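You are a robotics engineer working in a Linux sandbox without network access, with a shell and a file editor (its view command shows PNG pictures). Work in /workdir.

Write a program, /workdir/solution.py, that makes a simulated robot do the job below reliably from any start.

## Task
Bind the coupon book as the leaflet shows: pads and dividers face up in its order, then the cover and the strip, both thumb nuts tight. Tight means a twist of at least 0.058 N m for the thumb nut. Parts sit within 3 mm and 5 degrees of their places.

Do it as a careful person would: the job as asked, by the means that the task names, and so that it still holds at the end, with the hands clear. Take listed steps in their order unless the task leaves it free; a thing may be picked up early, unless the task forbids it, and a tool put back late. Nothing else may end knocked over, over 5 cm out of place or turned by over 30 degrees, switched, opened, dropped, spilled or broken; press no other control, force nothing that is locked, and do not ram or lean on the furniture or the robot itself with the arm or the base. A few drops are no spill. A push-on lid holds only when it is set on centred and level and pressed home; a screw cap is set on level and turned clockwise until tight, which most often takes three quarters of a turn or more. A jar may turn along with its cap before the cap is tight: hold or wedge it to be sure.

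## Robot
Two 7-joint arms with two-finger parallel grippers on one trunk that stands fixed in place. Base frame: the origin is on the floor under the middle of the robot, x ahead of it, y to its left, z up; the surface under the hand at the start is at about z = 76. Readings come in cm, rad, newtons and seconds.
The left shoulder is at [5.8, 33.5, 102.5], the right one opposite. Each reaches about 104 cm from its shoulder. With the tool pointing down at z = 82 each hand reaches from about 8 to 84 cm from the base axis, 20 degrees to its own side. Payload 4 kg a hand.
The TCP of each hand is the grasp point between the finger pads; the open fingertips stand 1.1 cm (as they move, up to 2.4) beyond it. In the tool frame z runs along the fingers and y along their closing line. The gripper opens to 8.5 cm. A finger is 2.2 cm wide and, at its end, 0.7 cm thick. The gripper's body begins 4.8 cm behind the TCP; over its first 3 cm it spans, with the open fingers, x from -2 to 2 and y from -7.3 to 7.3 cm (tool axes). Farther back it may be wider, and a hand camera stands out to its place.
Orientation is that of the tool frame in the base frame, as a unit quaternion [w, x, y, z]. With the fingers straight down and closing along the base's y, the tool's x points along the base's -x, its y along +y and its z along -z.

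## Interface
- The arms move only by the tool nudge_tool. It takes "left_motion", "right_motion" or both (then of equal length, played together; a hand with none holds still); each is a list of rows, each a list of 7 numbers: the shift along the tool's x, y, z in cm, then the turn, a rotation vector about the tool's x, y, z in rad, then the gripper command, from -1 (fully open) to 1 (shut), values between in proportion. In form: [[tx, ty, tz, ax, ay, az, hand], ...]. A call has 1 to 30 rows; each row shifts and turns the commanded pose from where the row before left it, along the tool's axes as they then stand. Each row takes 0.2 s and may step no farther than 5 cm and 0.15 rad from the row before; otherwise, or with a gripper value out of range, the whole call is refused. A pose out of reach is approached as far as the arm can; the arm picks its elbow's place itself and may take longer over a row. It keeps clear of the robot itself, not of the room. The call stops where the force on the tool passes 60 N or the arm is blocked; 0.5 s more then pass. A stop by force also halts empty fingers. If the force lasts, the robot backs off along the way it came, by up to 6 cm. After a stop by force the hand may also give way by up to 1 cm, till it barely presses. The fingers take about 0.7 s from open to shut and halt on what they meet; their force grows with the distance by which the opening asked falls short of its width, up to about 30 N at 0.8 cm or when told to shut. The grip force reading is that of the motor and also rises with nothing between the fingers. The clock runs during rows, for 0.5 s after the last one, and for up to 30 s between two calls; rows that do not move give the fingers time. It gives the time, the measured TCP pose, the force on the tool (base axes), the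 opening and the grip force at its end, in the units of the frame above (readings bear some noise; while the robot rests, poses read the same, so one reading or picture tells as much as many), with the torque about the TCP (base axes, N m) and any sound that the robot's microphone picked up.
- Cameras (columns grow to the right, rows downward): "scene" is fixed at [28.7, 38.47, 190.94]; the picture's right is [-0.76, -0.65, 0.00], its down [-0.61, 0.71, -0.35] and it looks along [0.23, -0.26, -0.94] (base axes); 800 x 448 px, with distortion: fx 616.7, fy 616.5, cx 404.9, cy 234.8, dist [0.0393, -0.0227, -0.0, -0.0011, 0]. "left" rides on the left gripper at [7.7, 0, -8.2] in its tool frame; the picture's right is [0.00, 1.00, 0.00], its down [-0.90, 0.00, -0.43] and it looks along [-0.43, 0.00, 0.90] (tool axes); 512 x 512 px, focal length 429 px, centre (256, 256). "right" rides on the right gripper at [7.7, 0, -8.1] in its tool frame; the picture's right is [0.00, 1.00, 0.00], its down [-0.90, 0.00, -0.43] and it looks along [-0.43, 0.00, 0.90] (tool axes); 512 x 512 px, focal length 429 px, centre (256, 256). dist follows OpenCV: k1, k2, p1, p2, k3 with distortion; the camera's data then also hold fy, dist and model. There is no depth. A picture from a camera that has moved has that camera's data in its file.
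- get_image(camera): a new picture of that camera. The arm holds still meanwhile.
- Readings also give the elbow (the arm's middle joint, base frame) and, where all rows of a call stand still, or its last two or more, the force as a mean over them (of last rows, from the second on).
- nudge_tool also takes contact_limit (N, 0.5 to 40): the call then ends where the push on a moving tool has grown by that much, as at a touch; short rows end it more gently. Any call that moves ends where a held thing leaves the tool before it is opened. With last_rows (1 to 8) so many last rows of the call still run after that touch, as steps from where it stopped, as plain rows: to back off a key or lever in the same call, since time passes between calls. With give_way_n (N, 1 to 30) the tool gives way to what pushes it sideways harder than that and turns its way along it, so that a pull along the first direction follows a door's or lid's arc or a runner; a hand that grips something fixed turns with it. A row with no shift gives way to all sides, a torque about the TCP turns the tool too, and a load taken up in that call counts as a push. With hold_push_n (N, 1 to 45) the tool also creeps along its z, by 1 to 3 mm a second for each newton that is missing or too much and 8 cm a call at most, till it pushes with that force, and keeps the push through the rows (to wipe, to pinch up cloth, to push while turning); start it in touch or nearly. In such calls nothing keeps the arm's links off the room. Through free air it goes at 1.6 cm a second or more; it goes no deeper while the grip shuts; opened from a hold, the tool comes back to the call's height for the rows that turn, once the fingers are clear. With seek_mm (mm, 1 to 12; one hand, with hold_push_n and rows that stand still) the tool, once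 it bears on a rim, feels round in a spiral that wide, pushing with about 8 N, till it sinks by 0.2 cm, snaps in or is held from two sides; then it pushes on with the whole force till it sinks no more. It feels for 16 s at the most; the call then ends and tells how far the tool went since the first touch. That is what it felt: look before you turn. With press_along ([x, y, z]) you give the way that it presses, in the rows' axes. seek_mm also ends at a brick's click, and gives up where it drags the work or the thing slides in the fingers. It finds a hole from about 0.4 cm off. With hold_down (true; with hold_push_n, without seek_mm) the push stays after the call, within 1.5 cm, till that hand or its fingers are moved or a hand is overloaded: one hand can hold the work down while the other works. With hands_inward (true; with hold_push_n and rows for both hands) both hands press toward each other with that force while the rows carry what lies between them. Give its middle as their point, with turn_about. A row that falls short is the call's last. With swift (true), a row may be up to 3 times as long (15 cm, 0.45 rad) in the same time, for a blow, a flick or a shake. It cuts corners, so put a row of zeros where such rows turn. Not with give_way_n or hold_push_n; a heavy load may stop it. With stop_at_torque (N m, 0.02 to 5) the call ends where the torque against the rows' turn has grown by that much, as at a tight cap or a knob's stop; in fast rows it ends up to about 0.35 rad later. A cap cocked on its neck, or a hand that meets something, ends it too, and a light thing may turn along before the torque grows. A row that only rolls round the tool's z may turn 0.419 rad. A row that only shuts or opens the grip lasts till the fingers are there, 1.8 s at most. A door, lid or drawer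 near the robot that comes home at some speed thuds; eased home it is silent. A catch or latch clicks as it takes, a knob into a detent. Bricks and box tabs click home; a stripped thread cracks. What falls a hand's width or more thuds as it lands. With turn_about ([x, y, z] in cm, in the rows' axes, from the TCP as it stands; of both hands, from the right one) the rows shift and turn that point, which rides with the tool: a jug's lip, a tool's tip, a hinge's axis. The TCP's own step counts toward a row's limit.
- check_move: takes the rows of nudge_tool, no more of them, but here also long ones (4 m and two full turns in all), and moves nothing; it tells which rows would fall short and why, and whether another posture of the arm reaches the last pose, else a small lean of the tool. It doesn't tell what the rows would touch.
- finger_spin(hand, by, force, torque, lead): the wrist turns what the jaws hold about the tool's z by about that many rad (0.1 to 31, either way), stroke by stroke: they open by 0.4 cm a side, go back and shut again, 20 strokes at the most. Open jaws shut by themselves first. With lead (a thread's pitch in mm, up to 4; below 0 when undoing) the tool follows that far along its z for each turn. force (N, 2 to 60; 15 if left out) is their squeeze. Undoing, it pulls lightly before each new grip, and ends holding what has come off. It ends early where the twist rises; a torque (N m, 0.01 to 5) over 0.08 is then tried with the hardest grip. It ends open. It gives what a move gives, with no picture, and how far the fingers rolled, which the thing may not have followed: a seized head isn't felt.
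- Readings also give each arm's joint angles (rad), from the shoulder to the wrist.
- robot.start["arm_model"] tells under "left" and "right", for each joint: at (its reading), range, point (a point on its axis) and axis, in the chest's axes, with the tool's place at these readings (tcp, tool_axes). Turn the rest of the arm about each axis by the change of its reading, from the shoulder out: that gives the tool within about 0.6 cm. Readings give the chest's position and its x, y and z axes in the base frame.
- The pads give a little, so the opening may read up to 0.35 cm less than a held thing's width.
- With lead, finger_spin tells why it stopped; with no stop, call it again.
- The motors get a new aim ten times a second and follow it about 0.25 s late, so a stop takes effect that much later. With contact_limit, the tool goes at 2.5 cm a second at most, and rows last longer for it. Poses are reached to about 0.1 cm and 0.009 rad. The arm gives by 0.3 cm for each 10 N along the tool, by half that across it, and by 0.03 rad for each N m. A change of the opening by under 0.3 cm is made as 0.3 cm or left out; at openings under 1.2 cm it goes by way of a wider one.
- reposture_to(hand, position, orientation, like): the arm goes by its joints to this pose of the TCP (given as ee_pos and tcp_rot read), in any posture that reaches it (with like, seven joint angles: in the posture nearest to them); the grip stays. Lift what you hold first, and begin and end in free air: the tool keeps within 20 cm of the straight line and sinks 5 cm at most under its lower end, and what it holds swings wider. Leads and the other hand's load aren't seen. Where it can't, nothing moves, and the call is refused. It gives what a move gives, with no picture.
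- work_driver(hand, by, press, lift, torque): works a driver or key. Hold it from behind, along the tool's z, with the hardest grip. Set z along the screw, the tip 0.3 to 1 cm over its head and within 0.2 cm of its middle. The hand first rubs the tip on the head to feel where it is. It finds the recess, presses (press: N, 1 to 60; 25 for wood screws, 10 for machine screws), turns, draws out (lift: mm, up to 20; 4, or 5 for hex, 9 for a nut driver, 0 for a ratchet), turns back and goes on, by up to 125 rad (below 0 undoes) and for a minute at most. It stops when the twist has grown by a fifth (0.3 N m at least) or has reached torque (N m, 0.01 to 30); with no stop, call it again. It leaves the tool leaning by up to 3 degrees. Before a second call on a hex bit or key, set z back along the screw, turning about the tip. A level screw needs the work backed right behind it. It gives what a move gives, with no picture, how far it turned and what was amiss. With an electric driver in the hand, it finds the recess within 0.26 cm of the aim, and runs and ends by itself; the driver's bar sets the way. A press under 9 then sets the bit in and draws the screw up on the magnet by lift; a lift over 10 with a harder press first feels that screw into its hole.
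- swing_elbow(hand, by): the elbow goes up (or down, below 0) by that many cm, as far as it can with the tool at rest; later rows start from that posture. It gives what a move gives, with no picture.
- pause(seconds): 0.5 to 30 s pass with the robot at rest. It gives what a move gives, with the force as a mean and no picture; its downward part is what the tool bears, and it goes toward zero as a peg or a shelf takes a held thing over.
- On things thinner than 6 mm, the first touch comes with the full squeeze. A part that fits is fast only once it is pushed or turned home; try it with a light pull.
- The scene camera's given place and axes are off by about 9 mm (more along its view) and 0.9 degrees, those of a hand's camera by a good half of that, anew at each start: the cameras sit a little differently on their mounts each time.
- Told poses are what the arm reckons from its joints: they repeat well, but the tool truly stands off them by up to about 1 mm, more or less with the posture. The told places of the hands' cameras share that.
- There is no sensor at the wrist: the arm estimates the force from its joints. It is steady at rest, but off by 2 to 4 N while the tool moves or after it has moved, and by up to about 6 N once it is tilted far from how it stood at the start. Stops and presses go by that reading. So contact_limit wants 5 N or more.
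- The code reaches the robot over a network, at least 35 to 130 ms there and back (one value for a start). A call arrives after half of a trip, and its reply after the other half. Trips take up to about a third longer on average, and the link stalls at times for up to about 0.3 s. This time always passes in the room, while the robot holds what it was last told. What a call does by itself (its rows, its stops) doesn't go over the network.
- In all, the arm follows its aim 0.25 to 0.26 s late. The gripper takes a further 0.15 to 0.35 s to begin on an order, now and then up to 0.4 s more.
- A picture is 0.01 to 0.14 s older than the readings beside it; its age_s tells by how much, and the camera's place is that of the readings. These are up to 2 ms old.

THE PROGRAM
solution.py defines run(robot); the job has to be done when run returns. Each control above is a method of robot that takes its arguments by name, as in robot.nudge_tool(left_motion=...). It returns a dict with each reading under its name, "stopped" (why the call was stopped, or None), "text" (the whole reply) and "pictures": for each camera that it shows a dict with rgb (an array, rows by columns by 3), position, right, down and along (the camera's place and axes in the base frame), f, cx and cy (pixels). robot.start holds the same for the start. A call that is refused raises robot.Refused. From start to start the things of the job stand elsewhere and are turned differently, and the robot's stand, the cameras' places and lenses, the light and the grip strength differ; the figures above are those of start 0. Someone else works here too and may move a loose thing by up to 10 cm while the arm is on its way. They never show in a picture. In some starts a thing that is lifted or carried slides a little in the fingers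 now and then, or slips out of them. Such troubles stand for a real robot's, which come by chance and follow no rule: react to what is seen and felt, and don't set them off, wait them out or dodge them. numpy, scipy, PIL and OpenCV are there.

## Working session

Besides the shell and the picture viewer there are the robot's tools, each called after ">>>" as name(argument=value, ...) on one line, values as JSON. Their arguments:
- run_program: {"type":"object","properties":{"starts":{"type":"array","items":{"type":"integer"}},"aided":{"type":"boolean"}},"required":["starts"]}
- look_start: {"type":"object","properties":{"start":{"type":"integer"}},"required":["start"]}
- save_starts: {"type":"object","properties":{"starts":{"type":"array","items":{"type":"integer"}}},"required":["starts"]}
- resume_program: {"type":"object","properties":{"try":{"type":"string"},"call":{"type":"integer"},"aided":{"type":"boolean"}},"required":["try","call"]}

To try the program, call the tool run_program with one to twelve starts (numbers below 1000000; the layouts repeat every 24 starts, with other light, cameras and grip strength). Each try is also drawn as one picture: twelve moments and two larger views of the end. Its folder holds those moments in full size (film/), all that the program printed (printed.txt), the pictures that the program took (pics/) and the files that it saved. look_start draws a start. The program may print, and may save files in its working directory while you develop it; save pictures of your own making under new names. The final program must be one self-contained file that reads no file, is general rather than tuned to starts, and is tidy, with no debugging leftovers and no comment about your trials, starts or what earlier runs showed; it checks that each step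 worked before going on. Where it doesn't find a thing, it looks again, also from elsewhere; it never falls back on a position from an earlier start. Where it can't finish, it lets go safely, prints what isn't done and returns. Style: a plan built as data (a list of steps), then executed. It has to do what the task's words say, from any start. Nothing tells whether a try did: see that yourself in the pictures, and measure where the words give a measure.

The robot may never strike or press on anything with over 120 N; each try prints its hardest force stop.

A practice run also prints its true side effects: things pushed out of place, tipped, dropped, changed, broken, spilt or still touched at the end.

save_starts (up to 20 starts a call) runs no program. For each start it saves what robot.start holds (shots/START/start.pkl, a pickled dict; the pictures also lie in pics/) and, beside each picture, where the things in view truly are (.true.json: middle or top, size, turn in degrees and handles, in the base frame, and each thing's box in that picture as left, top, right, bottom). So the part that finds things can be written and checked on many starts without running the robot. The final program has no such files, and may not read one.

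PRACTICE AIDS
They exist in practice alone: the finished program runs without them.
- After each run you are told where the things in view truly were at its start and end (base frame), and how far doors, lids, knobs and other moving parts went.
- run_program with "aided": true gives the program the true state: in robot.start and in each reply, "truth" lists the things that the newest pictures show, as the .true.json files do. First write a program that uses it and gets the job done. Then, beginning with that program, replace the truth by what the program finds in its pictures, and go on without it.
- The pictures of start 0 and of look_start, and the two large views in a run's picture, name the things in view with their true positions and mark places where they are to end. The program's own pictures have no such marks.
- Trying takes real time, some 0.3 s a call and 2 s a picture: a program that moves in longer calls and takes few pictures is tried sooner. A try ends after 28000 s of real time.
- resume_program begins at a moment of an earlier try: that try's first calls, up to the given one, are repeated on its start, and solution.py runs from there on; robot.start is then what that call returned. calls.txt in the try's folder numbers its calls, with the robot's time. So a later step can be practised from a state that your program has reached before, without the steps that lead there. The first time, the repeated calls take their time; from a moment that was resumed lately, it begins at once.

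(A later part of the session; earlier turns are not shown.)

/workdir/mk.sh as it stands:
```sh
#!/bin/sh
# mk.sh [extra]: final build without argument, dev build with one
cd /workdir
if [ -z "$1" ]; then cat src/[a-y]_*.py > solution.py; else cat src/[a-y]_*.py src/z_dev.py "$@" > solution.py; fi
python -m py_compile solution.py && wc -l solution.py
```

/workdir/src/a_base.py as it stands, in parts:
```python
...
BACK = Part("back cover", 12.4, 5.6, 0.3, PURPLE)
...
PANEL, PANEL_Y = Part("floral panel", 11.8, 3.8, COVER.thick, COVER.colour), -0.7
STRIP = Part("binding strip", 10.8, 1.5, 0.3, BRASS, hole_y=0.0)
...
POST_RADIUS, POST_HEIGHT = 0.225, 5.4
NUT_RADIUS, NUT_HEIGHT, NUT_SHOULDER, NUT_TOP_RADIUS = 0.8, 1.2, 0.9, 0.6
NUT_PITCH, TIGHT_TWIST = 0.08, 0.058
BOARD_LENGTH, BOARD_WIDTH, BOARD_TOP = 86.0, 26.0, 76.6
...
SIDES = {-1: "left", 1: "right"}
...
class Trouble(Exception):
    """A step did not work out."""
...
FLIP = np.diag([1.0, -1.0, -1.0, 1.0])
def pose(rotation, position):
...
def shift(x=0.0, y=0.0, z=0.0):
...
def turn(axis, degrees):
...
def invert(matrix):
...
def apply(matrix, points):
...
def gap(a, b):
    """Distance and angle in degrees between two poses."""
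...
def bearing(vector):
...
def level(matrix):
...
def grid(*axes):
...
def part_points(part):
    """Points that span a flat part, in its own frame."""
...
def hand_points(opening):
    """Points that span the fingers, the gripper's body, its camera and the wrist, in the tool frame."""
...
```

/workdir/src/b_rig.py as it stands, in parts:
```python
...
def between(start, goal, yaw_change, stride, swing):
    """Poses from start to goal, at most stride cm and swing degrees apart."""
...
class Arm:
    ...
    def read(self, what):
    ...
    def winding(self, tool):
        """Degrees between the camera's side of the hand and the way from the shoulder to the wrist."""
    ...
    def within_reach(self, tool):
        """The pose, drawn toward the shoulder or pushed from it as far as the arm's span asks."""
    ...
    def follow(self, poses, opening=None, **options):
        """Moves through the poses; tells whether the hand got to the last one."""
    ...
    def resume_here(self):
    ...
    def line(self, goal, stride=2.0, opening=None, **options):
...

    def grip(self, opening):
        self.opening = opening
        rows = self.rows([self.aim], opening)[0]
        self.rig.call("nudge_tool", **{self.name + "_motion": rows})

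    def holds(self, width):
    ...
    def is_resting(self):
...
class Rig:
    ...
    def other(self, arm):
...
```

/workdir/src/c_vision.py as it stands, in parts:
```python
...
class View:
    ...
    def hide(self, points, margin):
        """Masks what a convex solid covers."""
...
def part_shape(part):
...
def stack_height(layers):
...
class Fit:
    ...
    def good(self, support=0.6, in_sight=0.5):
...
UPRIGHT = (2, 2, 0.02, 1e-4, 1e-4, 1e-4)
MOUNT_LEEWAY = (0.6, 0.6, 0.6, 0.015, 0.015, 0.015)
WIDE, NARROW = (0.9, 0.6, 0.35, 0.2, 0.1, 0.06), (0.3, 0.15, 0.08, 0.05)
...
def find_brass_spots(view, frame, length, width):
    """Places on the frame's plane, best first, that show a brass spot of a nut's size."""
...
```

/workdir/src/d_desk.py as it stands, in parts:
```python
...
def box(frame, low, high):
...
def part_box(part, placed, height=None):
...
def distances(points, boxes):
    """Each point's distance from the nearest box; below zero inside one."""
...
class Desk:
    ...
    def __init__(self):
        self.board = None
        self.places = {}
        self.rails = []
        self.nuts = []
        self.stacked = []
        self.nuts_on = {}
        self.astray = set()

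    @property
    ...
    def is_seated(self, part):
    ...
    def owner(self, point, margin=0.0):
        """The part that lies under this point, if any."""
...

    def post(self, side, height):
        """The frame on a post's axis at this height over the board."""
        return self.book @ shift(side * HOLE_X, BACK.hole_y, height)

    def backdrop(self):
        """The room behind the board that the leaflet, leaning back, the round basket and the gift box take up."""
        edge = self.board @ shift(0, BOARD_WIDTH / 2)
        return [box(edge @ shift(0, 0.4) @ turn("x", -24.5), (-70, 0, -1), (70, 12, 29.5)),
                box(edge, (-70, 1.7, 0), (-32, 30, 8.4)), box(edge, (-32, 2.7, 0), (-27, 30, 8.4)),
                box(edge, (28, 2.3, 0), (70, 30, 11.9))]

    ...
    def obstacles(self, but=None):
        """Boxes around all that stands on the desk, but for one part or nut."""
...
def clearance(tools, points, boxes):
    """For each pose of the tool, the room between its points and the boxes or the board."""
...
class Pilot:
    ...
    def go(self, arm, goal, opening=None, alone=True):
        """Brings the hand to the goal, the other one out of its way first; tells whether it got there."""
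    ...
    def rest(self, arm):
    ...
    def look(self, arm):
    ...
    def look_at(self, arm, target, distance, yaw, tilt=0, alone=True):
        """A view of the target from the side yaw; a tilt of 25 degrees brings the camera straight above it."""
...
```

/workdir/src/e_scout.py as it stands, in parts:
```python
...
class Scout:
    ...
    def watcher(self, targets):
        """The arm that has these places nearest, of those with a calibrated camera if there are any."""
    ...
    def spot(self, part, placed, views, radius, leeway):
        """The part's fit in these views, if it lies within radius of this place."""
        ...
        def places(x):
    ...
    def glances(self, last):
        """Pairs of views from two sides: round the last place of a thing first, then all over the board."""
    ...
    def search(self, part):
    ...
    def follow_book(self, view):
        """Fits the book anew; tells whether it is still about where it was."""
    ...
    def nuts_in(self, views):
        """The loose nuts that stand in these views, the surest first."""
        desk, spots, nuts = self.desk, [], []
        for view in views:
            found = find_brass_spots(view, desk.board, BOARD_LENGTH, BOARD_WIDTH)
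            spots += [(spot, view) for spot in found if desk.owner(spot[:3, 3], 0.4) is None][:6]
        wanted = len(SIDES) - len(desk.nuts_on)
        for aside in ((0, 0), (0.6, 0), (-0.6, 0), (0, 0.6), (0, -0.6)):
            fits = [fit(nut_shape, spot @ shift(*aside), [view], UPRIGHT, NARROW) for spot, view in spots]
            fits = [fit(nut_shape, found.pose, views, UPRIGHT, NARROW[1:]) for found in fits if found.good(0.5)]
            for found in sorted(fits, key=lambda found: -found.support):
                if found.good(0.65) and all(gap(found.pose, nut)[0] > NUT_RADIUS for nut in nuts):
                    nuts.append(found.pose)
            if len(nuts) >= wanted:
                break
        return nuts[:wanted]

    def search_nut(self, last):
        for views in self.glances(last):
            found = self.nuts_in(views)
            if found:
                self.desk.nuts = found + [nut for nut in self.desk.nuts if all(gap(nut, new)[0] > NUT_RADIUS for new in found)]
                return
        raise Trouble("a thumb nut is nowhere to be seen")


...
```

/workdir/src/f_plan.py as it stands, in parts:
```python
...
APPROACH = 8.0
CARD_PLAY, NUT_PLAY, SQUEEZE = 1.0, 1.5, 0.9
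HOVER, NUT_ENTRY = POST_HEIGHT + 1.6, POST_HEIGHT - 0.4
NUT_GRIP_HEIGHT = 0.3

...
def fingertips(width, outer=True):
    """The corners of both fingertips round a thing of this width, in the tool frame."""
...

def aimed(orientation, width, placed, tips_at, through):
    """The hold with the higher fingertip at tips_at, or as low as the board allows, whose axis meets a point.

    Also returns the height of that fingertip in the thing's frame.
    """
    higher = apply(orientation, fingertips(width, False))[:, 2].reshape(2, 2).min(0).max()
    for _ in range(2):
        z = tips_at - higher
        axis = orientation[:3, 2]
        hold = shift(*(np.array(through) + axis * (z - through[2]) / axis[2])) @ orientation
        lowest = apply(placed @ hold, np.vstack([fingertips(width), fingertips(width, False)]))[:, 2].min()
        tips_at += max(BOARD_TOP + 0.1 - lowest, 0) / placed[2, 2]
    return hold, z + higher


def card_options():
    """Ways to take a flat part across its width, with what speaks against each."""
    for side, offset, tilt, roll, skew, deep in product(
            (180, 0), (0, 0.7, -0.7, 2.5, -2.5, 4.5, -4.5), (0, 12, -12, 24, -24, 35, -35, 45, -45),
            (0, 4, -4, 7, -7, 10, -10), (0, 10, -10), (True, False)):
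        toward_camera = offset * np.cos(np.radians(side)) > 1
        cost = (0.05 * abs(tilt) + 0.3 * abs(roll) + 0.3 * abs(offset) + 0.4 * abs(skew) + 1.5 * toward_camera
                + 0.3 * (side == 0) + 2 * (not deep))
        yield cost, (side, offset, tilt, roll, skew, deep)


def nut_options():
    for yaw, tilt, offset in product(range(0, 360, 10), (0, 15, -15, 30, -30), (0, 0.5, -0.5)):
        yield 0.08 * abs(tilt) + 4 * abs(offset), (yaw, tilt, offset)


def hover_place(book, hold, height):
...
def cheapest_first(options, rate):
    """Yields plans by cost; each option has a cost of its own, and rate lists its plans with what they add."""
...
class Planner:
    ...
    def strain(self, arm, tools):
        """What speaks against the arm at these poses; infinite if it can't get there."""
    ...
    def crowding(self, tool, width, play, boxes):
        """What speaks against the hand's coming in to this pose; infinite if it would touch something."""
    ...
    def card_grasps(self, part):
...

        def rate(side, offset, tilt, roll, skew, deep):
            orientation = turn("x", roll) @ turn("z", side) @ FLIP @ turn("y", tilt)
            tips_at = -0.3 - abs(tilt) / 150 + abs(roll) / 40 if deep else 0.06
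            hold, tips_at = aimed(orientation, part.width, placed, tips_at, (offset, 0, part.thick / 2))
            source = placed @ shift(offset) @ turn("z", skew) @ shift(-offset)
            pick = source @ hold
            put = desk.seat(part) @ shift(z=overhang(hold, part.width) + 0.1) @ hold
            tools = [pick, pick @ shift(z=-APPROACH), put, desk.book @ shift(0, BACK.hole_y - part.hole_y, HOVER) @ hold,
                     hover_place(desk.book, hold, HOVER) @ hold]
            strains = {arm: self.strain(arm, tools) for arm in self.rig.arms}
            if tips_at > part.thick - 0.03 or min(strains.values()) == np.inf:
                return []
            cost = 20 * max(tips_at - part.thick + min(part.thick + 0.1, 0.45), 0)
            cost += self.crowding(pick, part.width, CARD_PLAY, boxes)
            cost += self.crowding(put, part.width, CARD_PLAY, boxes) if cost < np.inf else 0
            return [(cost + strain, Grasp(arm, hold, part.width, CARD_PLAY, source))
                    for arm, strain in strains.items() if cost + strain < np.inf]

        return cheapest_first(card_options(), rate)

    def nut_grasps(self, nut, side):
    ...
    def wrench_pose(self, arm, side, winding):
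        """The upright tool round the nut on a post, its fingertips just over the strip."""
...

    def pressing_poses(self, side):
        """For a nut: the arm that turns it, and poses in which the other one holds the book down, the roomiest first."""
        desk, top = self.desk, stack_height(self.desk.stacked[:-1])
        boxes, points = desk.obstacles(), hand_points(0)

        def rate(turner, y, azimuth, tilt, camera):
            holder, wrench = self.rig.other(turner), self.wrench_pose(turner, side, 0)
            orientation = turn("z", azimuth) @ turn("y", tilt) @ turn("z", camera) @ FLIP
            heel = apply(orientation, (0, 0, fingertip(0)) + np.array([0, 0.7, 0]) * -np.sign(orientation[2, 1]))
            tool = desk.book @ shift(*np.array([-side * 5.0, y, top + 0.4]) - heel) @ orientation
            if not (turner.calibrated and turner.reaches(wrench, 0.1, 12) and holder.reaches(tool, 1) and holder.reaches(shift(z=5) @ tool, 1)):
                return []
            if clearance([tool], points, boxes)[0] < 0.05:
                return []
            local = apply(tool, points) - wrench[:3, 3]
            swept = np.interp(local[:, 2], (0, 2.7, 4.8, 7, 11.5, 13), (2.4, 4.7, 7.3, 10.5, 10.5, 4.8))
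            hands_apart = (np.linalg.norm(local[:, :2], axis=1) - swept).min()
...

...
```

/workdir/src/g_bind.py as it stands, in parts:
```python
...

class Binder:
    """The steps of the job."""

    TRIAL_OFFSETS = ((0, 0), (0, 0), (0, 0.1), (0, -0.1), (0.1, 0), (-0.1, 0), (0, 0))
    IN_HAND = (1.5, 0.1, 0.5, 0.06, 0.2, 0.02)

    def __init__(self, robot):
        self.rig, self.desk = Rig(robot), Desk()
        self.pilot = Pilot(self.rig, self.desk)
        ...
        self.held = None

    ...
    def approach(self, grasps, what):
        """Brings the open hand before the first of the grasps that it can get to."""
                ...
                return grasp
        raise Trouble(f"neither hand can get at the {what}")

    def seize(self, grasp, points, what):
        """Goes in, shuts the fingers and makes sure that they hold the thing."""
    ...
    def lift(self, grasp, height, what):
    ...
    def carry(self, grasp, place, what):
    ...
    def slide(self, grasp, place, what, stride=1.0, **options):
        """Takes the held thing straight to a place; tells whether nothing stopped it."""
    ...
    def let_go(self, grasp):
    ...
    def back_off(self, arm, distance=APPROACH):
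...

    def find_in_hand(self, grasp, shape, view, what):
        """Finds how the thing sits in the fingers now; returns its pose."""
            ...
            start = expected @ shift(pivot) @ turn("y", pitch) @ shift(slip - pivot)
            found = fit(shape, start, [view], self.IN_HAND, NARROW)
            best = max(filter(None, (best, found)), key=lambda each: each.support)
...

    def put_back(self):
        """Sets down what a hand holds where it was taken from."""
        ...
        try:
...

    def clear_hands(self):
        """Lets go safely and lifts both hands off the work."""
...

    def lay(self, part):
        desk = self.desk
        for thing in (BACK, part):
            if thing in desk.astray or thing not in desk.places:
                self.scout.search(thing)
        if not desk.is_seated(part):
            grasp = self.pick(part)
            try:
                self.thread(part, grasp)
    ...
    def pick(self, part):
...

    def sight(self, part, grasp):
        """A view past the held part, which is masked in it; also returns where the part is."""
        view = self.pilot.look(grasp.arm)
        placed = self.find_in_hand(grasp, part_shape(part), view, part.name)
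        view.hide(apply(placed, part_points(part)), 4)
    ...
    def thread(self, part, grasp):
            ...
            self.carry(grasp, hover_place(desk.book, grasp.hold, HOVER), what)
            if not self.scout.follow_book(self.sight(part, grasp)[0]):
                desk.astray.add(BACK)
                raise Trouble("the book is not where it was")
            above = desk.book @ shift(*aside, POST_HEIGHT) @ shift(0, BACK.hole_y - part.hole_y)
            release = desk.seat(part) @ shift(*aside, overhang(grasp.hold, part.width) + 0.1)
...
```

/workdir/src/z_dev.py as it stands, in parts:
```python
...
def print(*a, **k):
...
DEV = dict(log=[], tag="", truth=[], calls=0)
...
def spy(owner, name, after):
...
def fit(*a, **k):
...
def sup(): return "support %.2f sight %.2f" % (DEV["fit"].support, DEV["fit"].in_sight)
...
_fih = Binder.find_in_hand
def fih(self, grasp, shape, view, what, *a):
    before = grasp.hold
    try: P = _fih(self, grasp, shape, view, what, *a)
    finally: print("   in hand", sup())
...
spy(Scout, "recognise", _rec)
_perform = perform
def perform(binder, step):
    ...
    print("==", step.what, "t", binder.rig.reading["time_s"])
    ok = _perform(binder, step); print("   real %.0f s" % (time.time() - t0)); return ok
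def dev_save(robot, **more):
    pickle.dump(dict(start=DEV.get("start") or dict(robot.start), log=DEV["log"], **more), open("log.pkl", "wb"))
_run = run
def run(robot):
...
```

View /workdir/tmp/a.png

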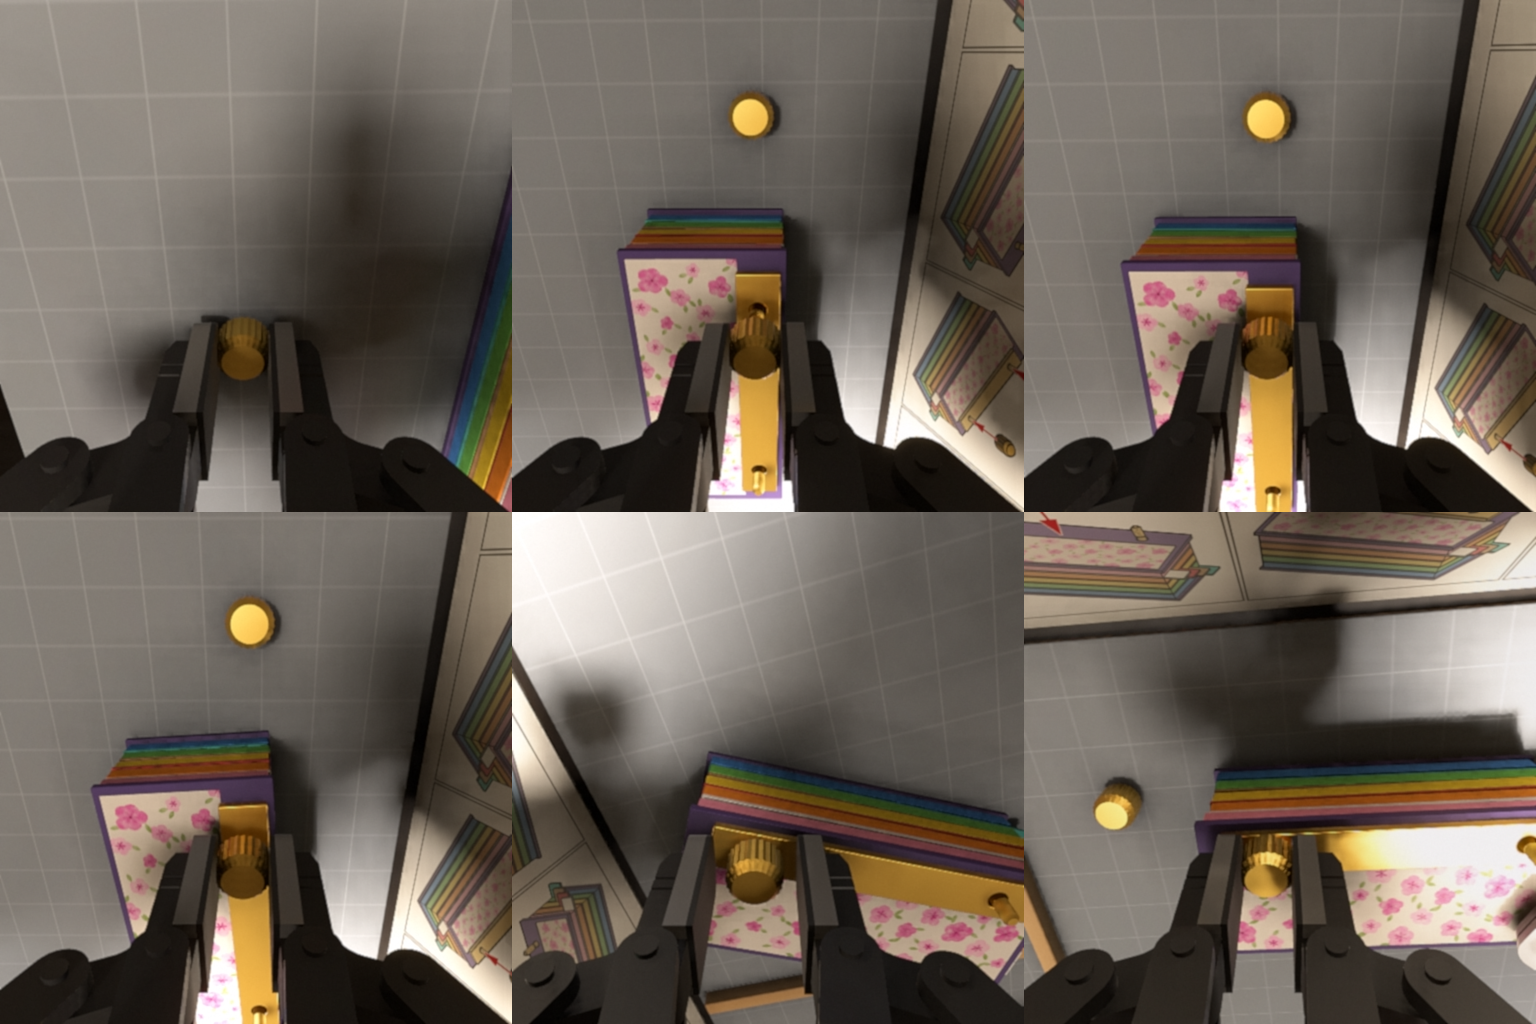

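```bash
cd /workdir; cp -r src tmp/src_v1; python - <<'E'
import re
def sub(f,a,b,n=1):
    s=open(f).read(); assert s.count(a)>=1,(f,a); open(f,'w').write(s.replace(a,b) if n==0 else s.replace(a,b,n))
# ---- rig
sub('src/b_rig.py','''    def grip(self, opening):''','''    def rolled(self, degrees, stride):
        """Poses that turn the tool about its own axis, clockwise for a thing that it points at."""
        count = int(max(1, np.ceil(abs(degrees) / stride)))
        return [self.aim @ turn("z", degrees * k / count) for k in range(1, count + 1)]

    def press(self, poses, force, **options):
        """Moves through the poses while pushing straight down."""
        self.follow(poses, hold_push_n=force, press_along=(-self.aim[2, :3]).round(3).tolist(), **options)
        self.resume_here()

    def grip(self, opening):''')
# ---- desk
sub('src/d_desk.py','box(edge, (28, 2.3, 0)','box(edge, (29.4, 2.3, 0)')
sub('src/d_desk.py','''        self.nuts_on = {}
''','''        self.nuts_on = {}
        self.lost_nut = None
''')
sub('src/d_desk.py','''    def post(self, side, height):''','''    def forget_nut(self, nut):
        self.nuts, self.lost_nut = [other for other in self.nuts if other is not nut], nut

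    def post(self, side, height):''')
# ---- scout
sub('src/e_scout.py','''            spots += [(spot, view) for spot in found if desk.owner(spot[:3, 3], 0.4) is None][:6]
''','''            spots += [(spot, view) for spot in found if desk.owner(spot[:3, 3], 0.4) is None][:6]
            if STRIP in desk.stacked:
                panel = desk.book @ shift(0, PANEL_Y - 0.3, stack_height(desk.stacked[:-1]))
                found = find_brass_spots(view, panel, PANEL.length + 4, PANEL.width + 4)
                spots += [(spot, view) for spot in found if abs((invert(panel) @ spot)[1, 3]) < PANEL.width / 2][:2]
''')
sub('src/e_scout.py','''    def search_nut(self, last):
        for views in self.glances(last):''','''    def nut_on_post(self, side, view):
        """The height of the foot of a nut that sits on this post, or None."""
        top = stack_height(self.desk.stacked)
        fits = [fit(nut_shape, self.desk.post(side, height), [view], ON_POST, NARROW[1:]) for height in (top, NUT_ENTRY)]
        best = max(fits, key=lambda found: found.support)
        height = best.pose[2, 3] - BOARD_TOP
        return height if best.good(0.5, 0.4) and top - 0.3 < height < NUT_ENTRY + 0.25 else None

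    def search_nut(self):
        for views in self.glances(self.desk.lost_nut):''')
sub('src/c_vision.py','MOUNT_LEEWAY =','ON_POST = (0.02, 0.02, 0.5, 1e-4, 1e-4, 1e-4)\nMOUNT_LEEWAY =')
sub('src/a_base.py','NUT_PITCH, TIGHT_TWIST = 0.08, 0.058','NUT_ENTRY, NUT_PITCH, TIGHT_TWIST = POST_HEIGHT - 0.4, 0.08, 0.058')
# ---- planner
f='src/f_plan.py'
sub(f,'HOVER, NUT_ENTRY = POST_HEIGHT + 1.6, POST_HEIGHT - 0.4\nNUT_GRIP_HEIGHT = 0.3','HOVER, NUT_GRIP_HEIGHT = POST_HEIGHT + 1.6, 0.3\nGRAZE, DEAREST = 0.25, 16')
sub(f,'def aimed(orientation, width, placed, tips_at, through):','def aimed(orientation, width, placed, tips_at, through, floor=BOARD_TOP + 0.1):')
sub(f,'as low as the board allows','as low as the floor allows')
sub(f,'max(BOARD_TOP + 0.1 - lowest, 0)','max(floor - lowest, 0)')
s=open(f).read(); a=s.index('def card_options'); b=s.index('def nut_options')
s=s[:a]+'''def card_options():
    """Ways to take a flat part across its width, with what speaks against each.

    The fingertips reach under the part, stay beside it, or graze what it lies on with their corners.
    """
    for side, offset, tilt, roll, skew, (depth, extra) in product(
            (180, 0), (0, 0.7, -0.7, 2.5, -2.5, 4.5, -4.5), (0, 12, -12, 24, -24, 35, -35, 45, -45),
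            (0, 3, -3, 5, -5, 7, -7, 10, -10), (0, 10, -10), (("under", 0), ("beside", 2), ("grazing", 3))):
        toward_camera = offset * np.cos(np.radians(side)) > 1
        cost = (0.05 * abs(tilt) + 0.4 * abs(roll) + 0.3 * abs(offset) + 0.4 * abs(skew) + 1.5 * toward_camera
                + 0.3 * (side == 0) + extra)
        if cost < 11 and (depth != "grazing" or abs(tilt) > 20 and not skew):
            yield cost, (side, offset, tilt, roll, skew, depth)


'''+s[b:]
open(f,'w').write(s)
sub(f,'''        def rate(side, offset, tilt, roll, skew, deep):
            orientation = turn("x", roll) @ turn("z", side) @ FLIP @ turn("y", tilt)
            tips_at = -0.3 - abs(tilt) / 150 + abs(roll) / 40 if deep else 0.06
            hold, tips_at = aimed(orientation, part.width, placed, tips_at, (offset, 0, part.thick / 2))
''','''        def rate(side, offset, tilt, roll, skew, depth):
            orientation = turn("x", roll) @ turn("z", side) @ FLIP @ turn("y", tilt)
            tips_at = {"under": -0.3 - abs(tilt) / 150 + abs(roll) / 40, "beside": 0.06, "grazing": 0.1 - GRAZE}[depth]
            give = GRAZE * (depth == "grazing")
            hold, tips_at = aimed(orientation, part.width, placed, tips_at, (offset, 0, part.thick / 2), BOARD_TOP + 0.1 - give)
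''')
sub(f,'''            strains = {arm: self.strain(arm, tools) for arm in self.rig.arms}
            if tips_at > part.thick - 0.03 or min(strains.values()) == np.inf:
                return []
            cost = 20 * max(tips_at - part.thick + min(part.thick + 0.1, 0.45), 0)
            cost += self.crowding(pick, part.width, CARD_PLAY, boxes)
''','''            bite = part.thick - tips_at
            strains = {arm: self.strain(arm, tools) if bite > 0.2 else np.inf for arm in self.rig.arms}
            if min(strains.values()) == np.inf:
                return []
            cost = 40 * max(min(part.thick + 0.15, 0.45) - bite, 0)
            cost += self.crowding(shift(z=give) @ pick, part.width, CARD_PLAY, boxes)
''')
sub(f,'''for arm, strain in strains.items() if cost + strain < np.inf]

        return cheapest_first(card_options(), rate)
''','''for arm, strain in strains.items() if cost + strain < DEAREST]

        return cheapest_first(card_options(), rate)

    def drags(self, part):
        """Ways to slide a part by a fingertip to where it lies flat and free: the arm, its pose on the part, the shift."""
        desk, placed = self.desk, self.desk.places[part]
        boxes, points = desk.obstacles(but=part), apply(placed, part_points(part))
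        flat = shift(z=BOARD_TOP + 0.1 - placed[2, 3]) @ level(placed)
        berth = apply(flat, part_points(replace(part, length=part.length + 0.6, width=part.width + 4)))
        leaning = min(distances(points, boxes).min(), 0) - 0.1
        downhill = -np.sign(placed[2, 1])
        posts = np.array([desk.post(side, height)[:3, 3] for side in SIDES for height in np.arange(0, POST_HEIGHT, 0.05)])

        def rate(distance, direction):
            way = apply(turn("z", direction), (distance, 0, 0))
            on_board = np.abs(apply(invert(desk.board), berth + way)[:, :2]) < (BOARD_LENGTH / 2, BOARD_WIDTH / 2 + 1)
            if not on_board.all() or distances(berth + way, boxes).min() < 0.1:
                return []
            if any(distances(points + share * way, boxes).min() < leaning for share in np.linspace(0, 1, 12)):
                return []
            plans = []
            for arm, yaw in product(self.rig.arms, (0, 90, 180, 270)):
                orientation = turn("x", -12 * downhill) @ turn("z", yaw) @ FLIP
                corners = apply(orientation, fingertips(0))
                heel = corners[np.argsort(corners[:, 2])[:2]].mean(0)
                tool = placed @ shift(*np.array([0, 1.5 * downhill, part.thick + 0.1]) - heel) @ orientation
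                tools = [shift(*share * way) @ tool for share in (0, 0.3, 0.6, 1)] + [shift(z=APPROACH) @ tool]
                if clearance(tools, hand_points(0), boxes).min() > 0.05:
                    plans.append((self.strain(arm, tools), (arm, tool, way)))
            return sorted((plan for plan in plans if plan[0] < np.inf), key=lambda pair: pair[0])[:1]

        hooked = distances(posts, [part_box(part, placed)]).min() < 0
        options = [] if hooked else product(np.arange(1.5, 24, 1.5), range(0, 360, 15))
        return cheapest_first([(option[0], option) for option in options], rate)
''')
sub(f,'''    def pressing_poses(self, side):''','''    def stroke(self, arm, side):
        """The windings from and to which the hand can turn a nut without nearing what stands behind the board."""
        windings = np.arange(115, -116, -5)
        tools = [self.wrench_pose(arm, side, winding) for winding in windings]
        free = clearance(tools, hand_points(2 * NUT_RADIUS + NUT_PLAY), self.desk.backdrop()) > 1
        runs = [run[free[run]] for run in np.split(np.arange(len(free)), np.flatnonzero(~free))]
        longest = max(runs, key=len)
        if len(longest) < 10:
            raise Trouble("the hand has no room to turn")
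        return windings[longest[0]], windings[longest[-1]]

    def pressing_poses(self, side):''')
# ---- binder
f='src/g_bind.py'
sub(f,'''class Binder:''','''class Awkward(Trouble):
    """The thing lies so that no hand can take it."""


class Binder:''')
sub(f,'raise Trouble(f"neither hand can get at the {what}")','raise Awkward(f"neither hand can get at the {what}")')
sub(f,'''        for thing in (BACK, part):
            if thing in desk.astray or thing not in desk.places:
                self.scout.search(thing)
        if not desk.is_seated(part):
            grasp = self.pick(part)
            try:''','''        self.find(BACK, part)
        if not desk.is_seated(part):
            try:
                grasp = self.pick(part)
            except Awkward:
                self.drag(part)
                self.find(part)
                grasp = self.pick(part)
            try:''')
sub(f,'''    def lay(self, part):''','''    def find(self, *parts):
        for part in parts:
            if part in self.desk.astray or part not in self.desk.places:
                self.scout.search(part)

    def lay(self, part):''')
sub(f,'''    def sight(self, part, grasp):''','''    def drag(self, part):
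        """Slides a part off what it leans on."""
        for arm, tool, way in islice(self.planner.drags(part), 3):
            if self.pilot.go(arm, shift(z=APPROACH) @ tool, 0):
                arm.line(shift(z=2) @ tool)
                arm.line(tool, 0.4, contact_limit=6)
                arm.press([arm.aim] * 4, self.DRAG_PUSH)
                arm.press(between(arm.aim, shift(*way) @ arm.aim, None, 0.3, 6), self.DRAG_PUSH)
                self.desk.places[part] = shift(*way) @ self.desk.places[part]
                arm.line(arm.within_reach(shift(z=APPROACH) @ arm.aim))
                return
        raise Trouble(f"the {part.name} can neither be taken nor slid free")

    def sight(self, part, grasp):''')
sub(f,'''    IN_HAND = (1.5, 0.1, 0.5, 0.06, 0.2, 0.02)
''','''    IN_HAND = (1.5, 0.1, 0.5, 0.06, 0.2, 0.02)
    NUT_IN_HAND = (0.5, 0.02, 0.05, 1e-3, 0.03, 1e-4)
    DRAG_PUSH, BOOK_PUSH, NUT_GRIP = 6, 18, 28
''')
sub(f,'def find_in_hand(self, grasp, shape, view, what):','def find_in_hand(self, grasp, shape, leeway, view, what):')
sub(f,'fit(shape, start, [view], self.IN_HAND, NARROW)','fit(shape, start, [view], leeway, NARROW)')
sub(f,'self.find_in_hand(grasp, part_shape(part), view, part.name)','self.find_in_hand(grasp, part_shape(part), self.IN_HAND, view, part.name)')
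sub(f,'''            if not self.scout.follow_book(self.sight(part, grasp)[0]):
                desk.astray.add(BACK)
                raise Trouble("the book is not where it was")
''','''            self.check_book(self.sight(part, grasp)[0])
''')
sub(f,'''    def put_back(self):''','''    def check_book(self, view):
        if not self.scout.follow_book(view):
            self.desk.astray.add(BACK)
            raise Trouble("the book is not where it was")

    def put_back(self):''')
open(f,'a').write('''
    # Thumb nuts

    def set_nut(self, side):
        desk = self.desk
        self.find(BACK)
        if desk.lost_nut is not None and gap(desk.lost_nut, desk.post(side, NUT_ENTRY))[0] < 2.5:
            post = desk.post(side, NUT_ENTRY)[:3, 3]
            arm = self.scout.watcher(post)
            if self.nut_sits(side, self.pilot.look_at(arm, post, 20, bearing(post - arm.shoulder))):
                return
        grasp = self.pick_nut(side)
        try:
            self.cap(side, grasp)
        finally:
            desk.lost_nut = grasp.arm.tool @ invert(grasp.hold)
        self.back_off(grasp.arm, 5)
        if not self.nut_sits(side, self.pilot.look(grasp.arm)):
            raise Trouble("the thumb nut doesn't show on its post")

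    def nut_sits(self, side, view):
        self.check_book(view)
        if self.scout.nut_on_post(side, view) is not None:
            self.desk.nuts_on[side], self.desk.lost_nut = NUT_ENTRY, None
        return side in self.desk.nuts_on

    def pick_nut(self, side):
        desk = self.desk
        for _ in range(3):
            if not desk.nuts:
                self.scout.search_nut()
            last = min(desk.nuts, key=lambda nut: gap(nut, desk.post(side, 0))[0])
            try:
                grasp = self.approach(self.planner.nut_grasps(last, side), "thumb nut")
            finally:
                desk.forget_nut(last)
            found = fit(nut_shape, last, [self.pilot.look(grasp.arm)], UPRIGHT, NARROW)
            if not found.good(0.6):
                self.scout.search_nut()
            elif gap(found.pose, last)[0] > 0.35:
                desk.nuts.append(found.pose)
            else:
                grasp.source = found.pose @ invert(last) @ grasp.source
                self.seize(grasp, grid((-NUT_RADIUS, NUT_RADIUS), (-NUT_RADIUS, NUT_RADIUS), (0,)), "thumb nut")
                return grasp
        raise Trouble("the thumb nut won't stay put")

    def cap(self, side, grasp):
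        """Sets the held nut over the tip of its post and lets go."""
        desk, arm, what = self.desk, grasp.arm, "thumb nut"
        self.lift(grasp, max(BOARD_TOP + HOVER - grasp.source[2, 3], 1), what)
        for aside in self.TRIAL_OFFSETS:
            self.carry(grasp, desk.post(side, HOVER) @ shift(0, -2.5) @ turn("z", grasp.spin), what)
            view = self.pilot.look(arm)
            placed = self.find_in_hand(grasp, nut_shape, self.NUT_IN_HAND, view, what)
            view.hide(apply(placed, grid((-NUT_RADIUS, NUT_RADIUS), (-NUT_RADIUS, NUT_RADIUS), (0, NUT_HEIGHT))), 2)
            self.check_book(view)
            tip = desk.post(side, POST_HEIGHT) @ shift(*aside) @ turn("z", grasp.spin)
            arm.resume_here()
            self.slide(grasp, shift(z=1.2) @ tip, what, 1.5)
            self.slide(grasp, shift(z=0.3) @ tip, what, 0.4)
            self.slide(grasp, shift(z=NUT_ENTRY - POST_HEIGHT - 0.25) @ tip, what, 0.1, contact_limit=6)
            if (arm.tool @ invert(grasp.hold))[2, 3] < BOARD_TOP + (NUT_ENTRY + POST_HEIGHT) / 2:
                self.let_go(grasp)
                return
            self.lift(grasp, HOVER - POST_HEIGHT, what)
        raise Trouble("the thumb nut won't go on its post")

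    def tighten(self, side):
        """Turns a nut home stroke by stroke while the other hand holds the book down."""
        desk = self.desk
        self.find(BACK)
        arm = self.man_book(side)
        first, last = self.planner.stroke(arm, side)
        opening, squeeze, idle, spare_strokes = 2 * NUT_RADIUS + NUT_PLAY, SQUEEZE, [], 8
        while spare_strokes:
            home = desk.nuts_on[side] < stack_height(desk.stacked) - NUT_PITCH / 2
            self.wind_to(arm, side, first)
            if home:
                idle += self.twists(arm)
            arm.grip(2 * NUT_RADIUS - squeeze)
            if not arm.holds(2 * NUT_RADIUS):
                raise Trouble("the fingers missed the thumb nut")
            squeeze = float(np.clip(squeeze + (self.NUT_GRIP - arm.read("grip_force")) / 40, 0.15, SQUEEZE))
            begun = arm.winding(arm.tool)
            arm.follow(arm.rolled(begun - last - home * self.PROBE[0] * self.PROBE[1], 14))
            twist_felt = np.mean(self.twists(arm)) - np.mean(idle) if home else 0
            desk.nuts_on[side] -= NUT_PITCH * (begun - arm.winding(arm.tool)) / 360
            arm.grip(opening)
            if twist_felt > TIGHT_TWIST + 0.025:
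                desk.nuts_on[side] = stack_height(desk.stacked) - NUT_PITCH
                self.clear_hands()
                self.pilot.rest(arm)
                return
            spare_strokes -= home
        raise Trouble("the thumb nut doesn't get tight")

    def man_book(self, side):
        """Presses the book down with one hand and brings the other one, which it returns, round the nut."""
        desk, book, opening = self.desk, self.desk.book, 2 * NUT_RADIUS + NUT_PLAY
        for arm, press in islice(self.planner.pressing_poses(side), 4):
            holder, above = self.rig.other(arm), shift(z=6) @ self.planner.wrench_pose(arm, side, 0)
            if self.pilot.go(holder, shift(z=4) @ press, 0) and self.pilot.go(arm, arm.within_reach(above), opening, alone=False):
                break
        else:
            raise Trouble("the hands can't get at the book together")
        self.check_book(self.pilot.look(arm))
        press = desk.book @ invert(book) @ press
        holder.line(press, 0.5, contact_limit=8)
        holder.press([holder.aim] * 12, self.BOOK_PUSH, hold_down=True)
        if not -0.9 < holder.tool[2, 3] - press[2, 3] < 0.1:
            raise Trouble("the fingers don't bear on the cover")
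        self.check_book(self.pilot.look(arm))
        wrench = self.planner.wrench_pose(arm, side, 0)
        arm.line(shift(z=2.5) @ wrench)
        arm.line(wrench, 0.4, contact_limit=8)
        if gap(arm.tool, wrench)[0] > 0.3:
            raise Trouble("the fingers can't get round the thumb nut")
        return arm

    def wind_to(self, arm, side, winding):
        """Turns the open hand back round the nut and centres it there."""
        arm.follow(arm.rolled(arm.winding(arm.aim) - winding, 21))
        arm.line(self.planner.wrench_pose(arm, side, arm.winding(arm.tool)))

    def twists(self, arm):
        """Readings of the torque against a slow clockwise turn; each is rough, so their mean is to be used."""
        readings = []
        for _ in range(self.PROBE[0]):
            arm.follow(arm.rolled(self.PROBE[1], self.PROBE[1]))
            readings.append(arm.read("moment")[2])
        return readings
''')
sub(f,'DRAG_PUSH, BOOK_PUSH, NUT_GRIP = 6, 18, 28','DRAG_PUSH, BOOK_PUSH, NUT_GRIP = 6, 18, 28\n    PROBE = 36, 1.2')
f='src/z_dev.py'
sub(f,'def fih(self, grasp, shape, view, what, *a):','def fih(self, grasp, shape, leeway, view, what, *a):')
sub(f,'_fih(self, grasp, shape, view, what, *a)','_fih(self, grasp, shape, leeway, view, what, *a)')
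sub(f,'''_perform = perform''','''def nuts_truth(): return [(t["centre"], t["yaw"], t["tilt"]) for t in DEV["truth"] if "nut" in t["name"] or "back" in t["name"]]
spy(Scout, "nut_on_post", lambda h, self, side, view: print("   nut on post", h, sup(), nuts_truth()))
spy(Binder, "twists", lambda r, self, arm: print("   twists mean %.3f sd %.3f" % (np.mean(r), np.std(r)), arm.read("grip_force"), arm.read("ee_pos"), self.rig.other(arm).read("wrist_force")))
def _wind(r, self, arm, side, w):
    if DEV.get("strokes"): arm.look()
    print("   wound", w, "%.0f" % arm.winding(arm.tool), arm.read("ee_pos"), np.round(arm.read("joint angles"), 1), "nut %.2f" % self.desk.nuts_on[side], self.rig.other(arm).read("wrist_force"), self.rig.other(arm).read("ee_pos"), DEV.get("strokes") and nuts_truth())
spy(Binder, "wind_to", _wind)
spy(Arm, "press", lambda r, self, *a, **k: print("   pressed", self.name, self.read("ee_pos"), self.read("wrist_force")))
spy(Arm, "grip", lambda r, self, o: self.read("grip_force") > 5 and print("   grip %.2f" % o, self.read("width"), self.read("grip_force"), self.read("wrist_force")))
spy(Binder, "let_go", lambda r, self, g: g.width < 2 and print("   let go at", (g.arm.tool @ invert(g.hold))[:3, 3]))
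_perform = perform''')
E
sed -i 's/lost_nut_placeholder//' src/z_dev.py; : > tmp/x_none.py; ./mk.sh tmp/x_none.py; timeout 550 python tmp/t_plan.py 0 4 9 | cut -c1-700
```

```text
1972 solution.py
0 7s blu l x0.0 s180 t0 r0 o0.30 | tea l x0.0 s180 t0 r0 o0.30 | gre l x4.5 s-178 t-35 r6 o0.70 | bro r x-0.0 s180 t-0 r5 o0.70 | yel r x0.0 s180 t0 r0 o0.30 | red l x-0.0 s180 t-12 r0 o0.38 | ora l x0.0 s180 t0 r0 o0.30 | whi l x0.0 s180 t0 r0 o0.30 | pin l x-0.1 s180 t-24 r0 o0.46 | fro l x0.0 s180 t0 r0 o0.30 | bin l x0.1 s180 t-24 r0 o0.46
     1s nut l x0.0 s-80 t0 r0 o0.00 spin60 | nut r x0.0 s120 t0 r0 o0.00 spin240 | -1 turner left az-15 tilt63 cam-105 bend63 wind88 arms26 | -1 turner left az-15 tilt63 cam75 bend63 wind-92 arms26 | 1 turner right az-150 tilt63 cam120 bend89 wind-16 arms26 | 1 turner right az-135 tilt63 cam135 bend72 wind-2 arms26
4 6s blu r x0.0 s180 t0 r0 o0.30 | tea l x-0.0 s180 t-12 r0 o0.38 | gre r x4.7 s-177 t-45 r5 o0.70 | bro r x-0.0 s180 t-0 r5 o0.70 | yel r x0.0 s180 t0 r0 o0.30 | red l x-0.0 s180 t-12 r0 o0.38 | ora l x0.0 s180 t0 r0 o0.30 | whi r x0.0 s180 t0 r0 o0.30 | pin l x-0.1 s180 t-35 r0 o0.53 | fro r x0.0 s180 t0 r0 o0.30 | bin r x0.1 s180 t-24 r0 o0.46
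     1s nut r x0.0 s130 t0 r0 o0.00 spin270 | nut r x0.0 s60 t0 r0 o0.00 spin180 | -1 turner right az-45 tilt63 cam45 bend53 wind-30 arms20 | -1 turner right az-60 tilt63 cam30 bend52 wind-51 arms24 | 1 turner right az-150 tilt63 cam120 bend85 wind-10 arms26 | 1 turner right az-135 tilt63 cam135 bend68 wind5 arms26
9 13s blu l x0.0 s0 t0 r0 o0.30 | tea l x0.0 s180 t0 r0 o0.30 | gre l x4.4 s-180 t-12 r3 o0.62 | bro l x0.0 s0 t0 r5 o0.70 | yel l x0.0 s0 t0 r0 o0.30 | red l x0.0 s180 t0 r0 o0.30 | ora l x0.0 s180 t0 r0 o0.30 | whi l x0.0 s180 t0 r0 o0.30 | pin l x0.0 s180 t0 r0 o0.30 | fro l x0.0 s0 t0 r0 o0.30 | bin l x0.0 s180 t0 r0 o0.30
     1s nut l x0.0 s-80 t0 r0 o0.00 spin30 | nut l x0.0 s70 t0 r0 o0.00 spin150 | -1 turner left az-15 tilt63 cam75 bend44 wind-66 arms26 | -1 turner left az-30 tilt63 cam-120 bend44 wind89 arms26 | 1 turner left az-60 tilt63 cam-150 bend43 wind40 arms15 | 1 turner left az-60 tilt55 cam-150 bend38 wind42 arms14
```

```bash
cd /workdir; python - <<'E'
def sub(f,a,b):
    s=open(f).read(); assert a in s,(f,a); open(f,'w').write(s.replace(a,b,1))
sub('src/g_bind.py','''winding, 21))
''','''winding, 21))
        arm.resume_here()
''')
sub('src/z_dev.py','''    ok = _perform(binder, step); print("   real %.0f s" % (time.time() - t0)); return ok''','''    ok = _perform(binder, step); print("   real %.0f s" % (time.time() - t0))
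    if step.action == "tighten" and ok:
        arm = binder.rig.arms[0] if not binder.rig.arms[0].is_resting() else binder.rig.arms[1]; arm.look(); print("   after", nuts_truth())
    return ok''')
E
./mk.sh tmp/x_none.py
```

```text
1976 solution.py
```

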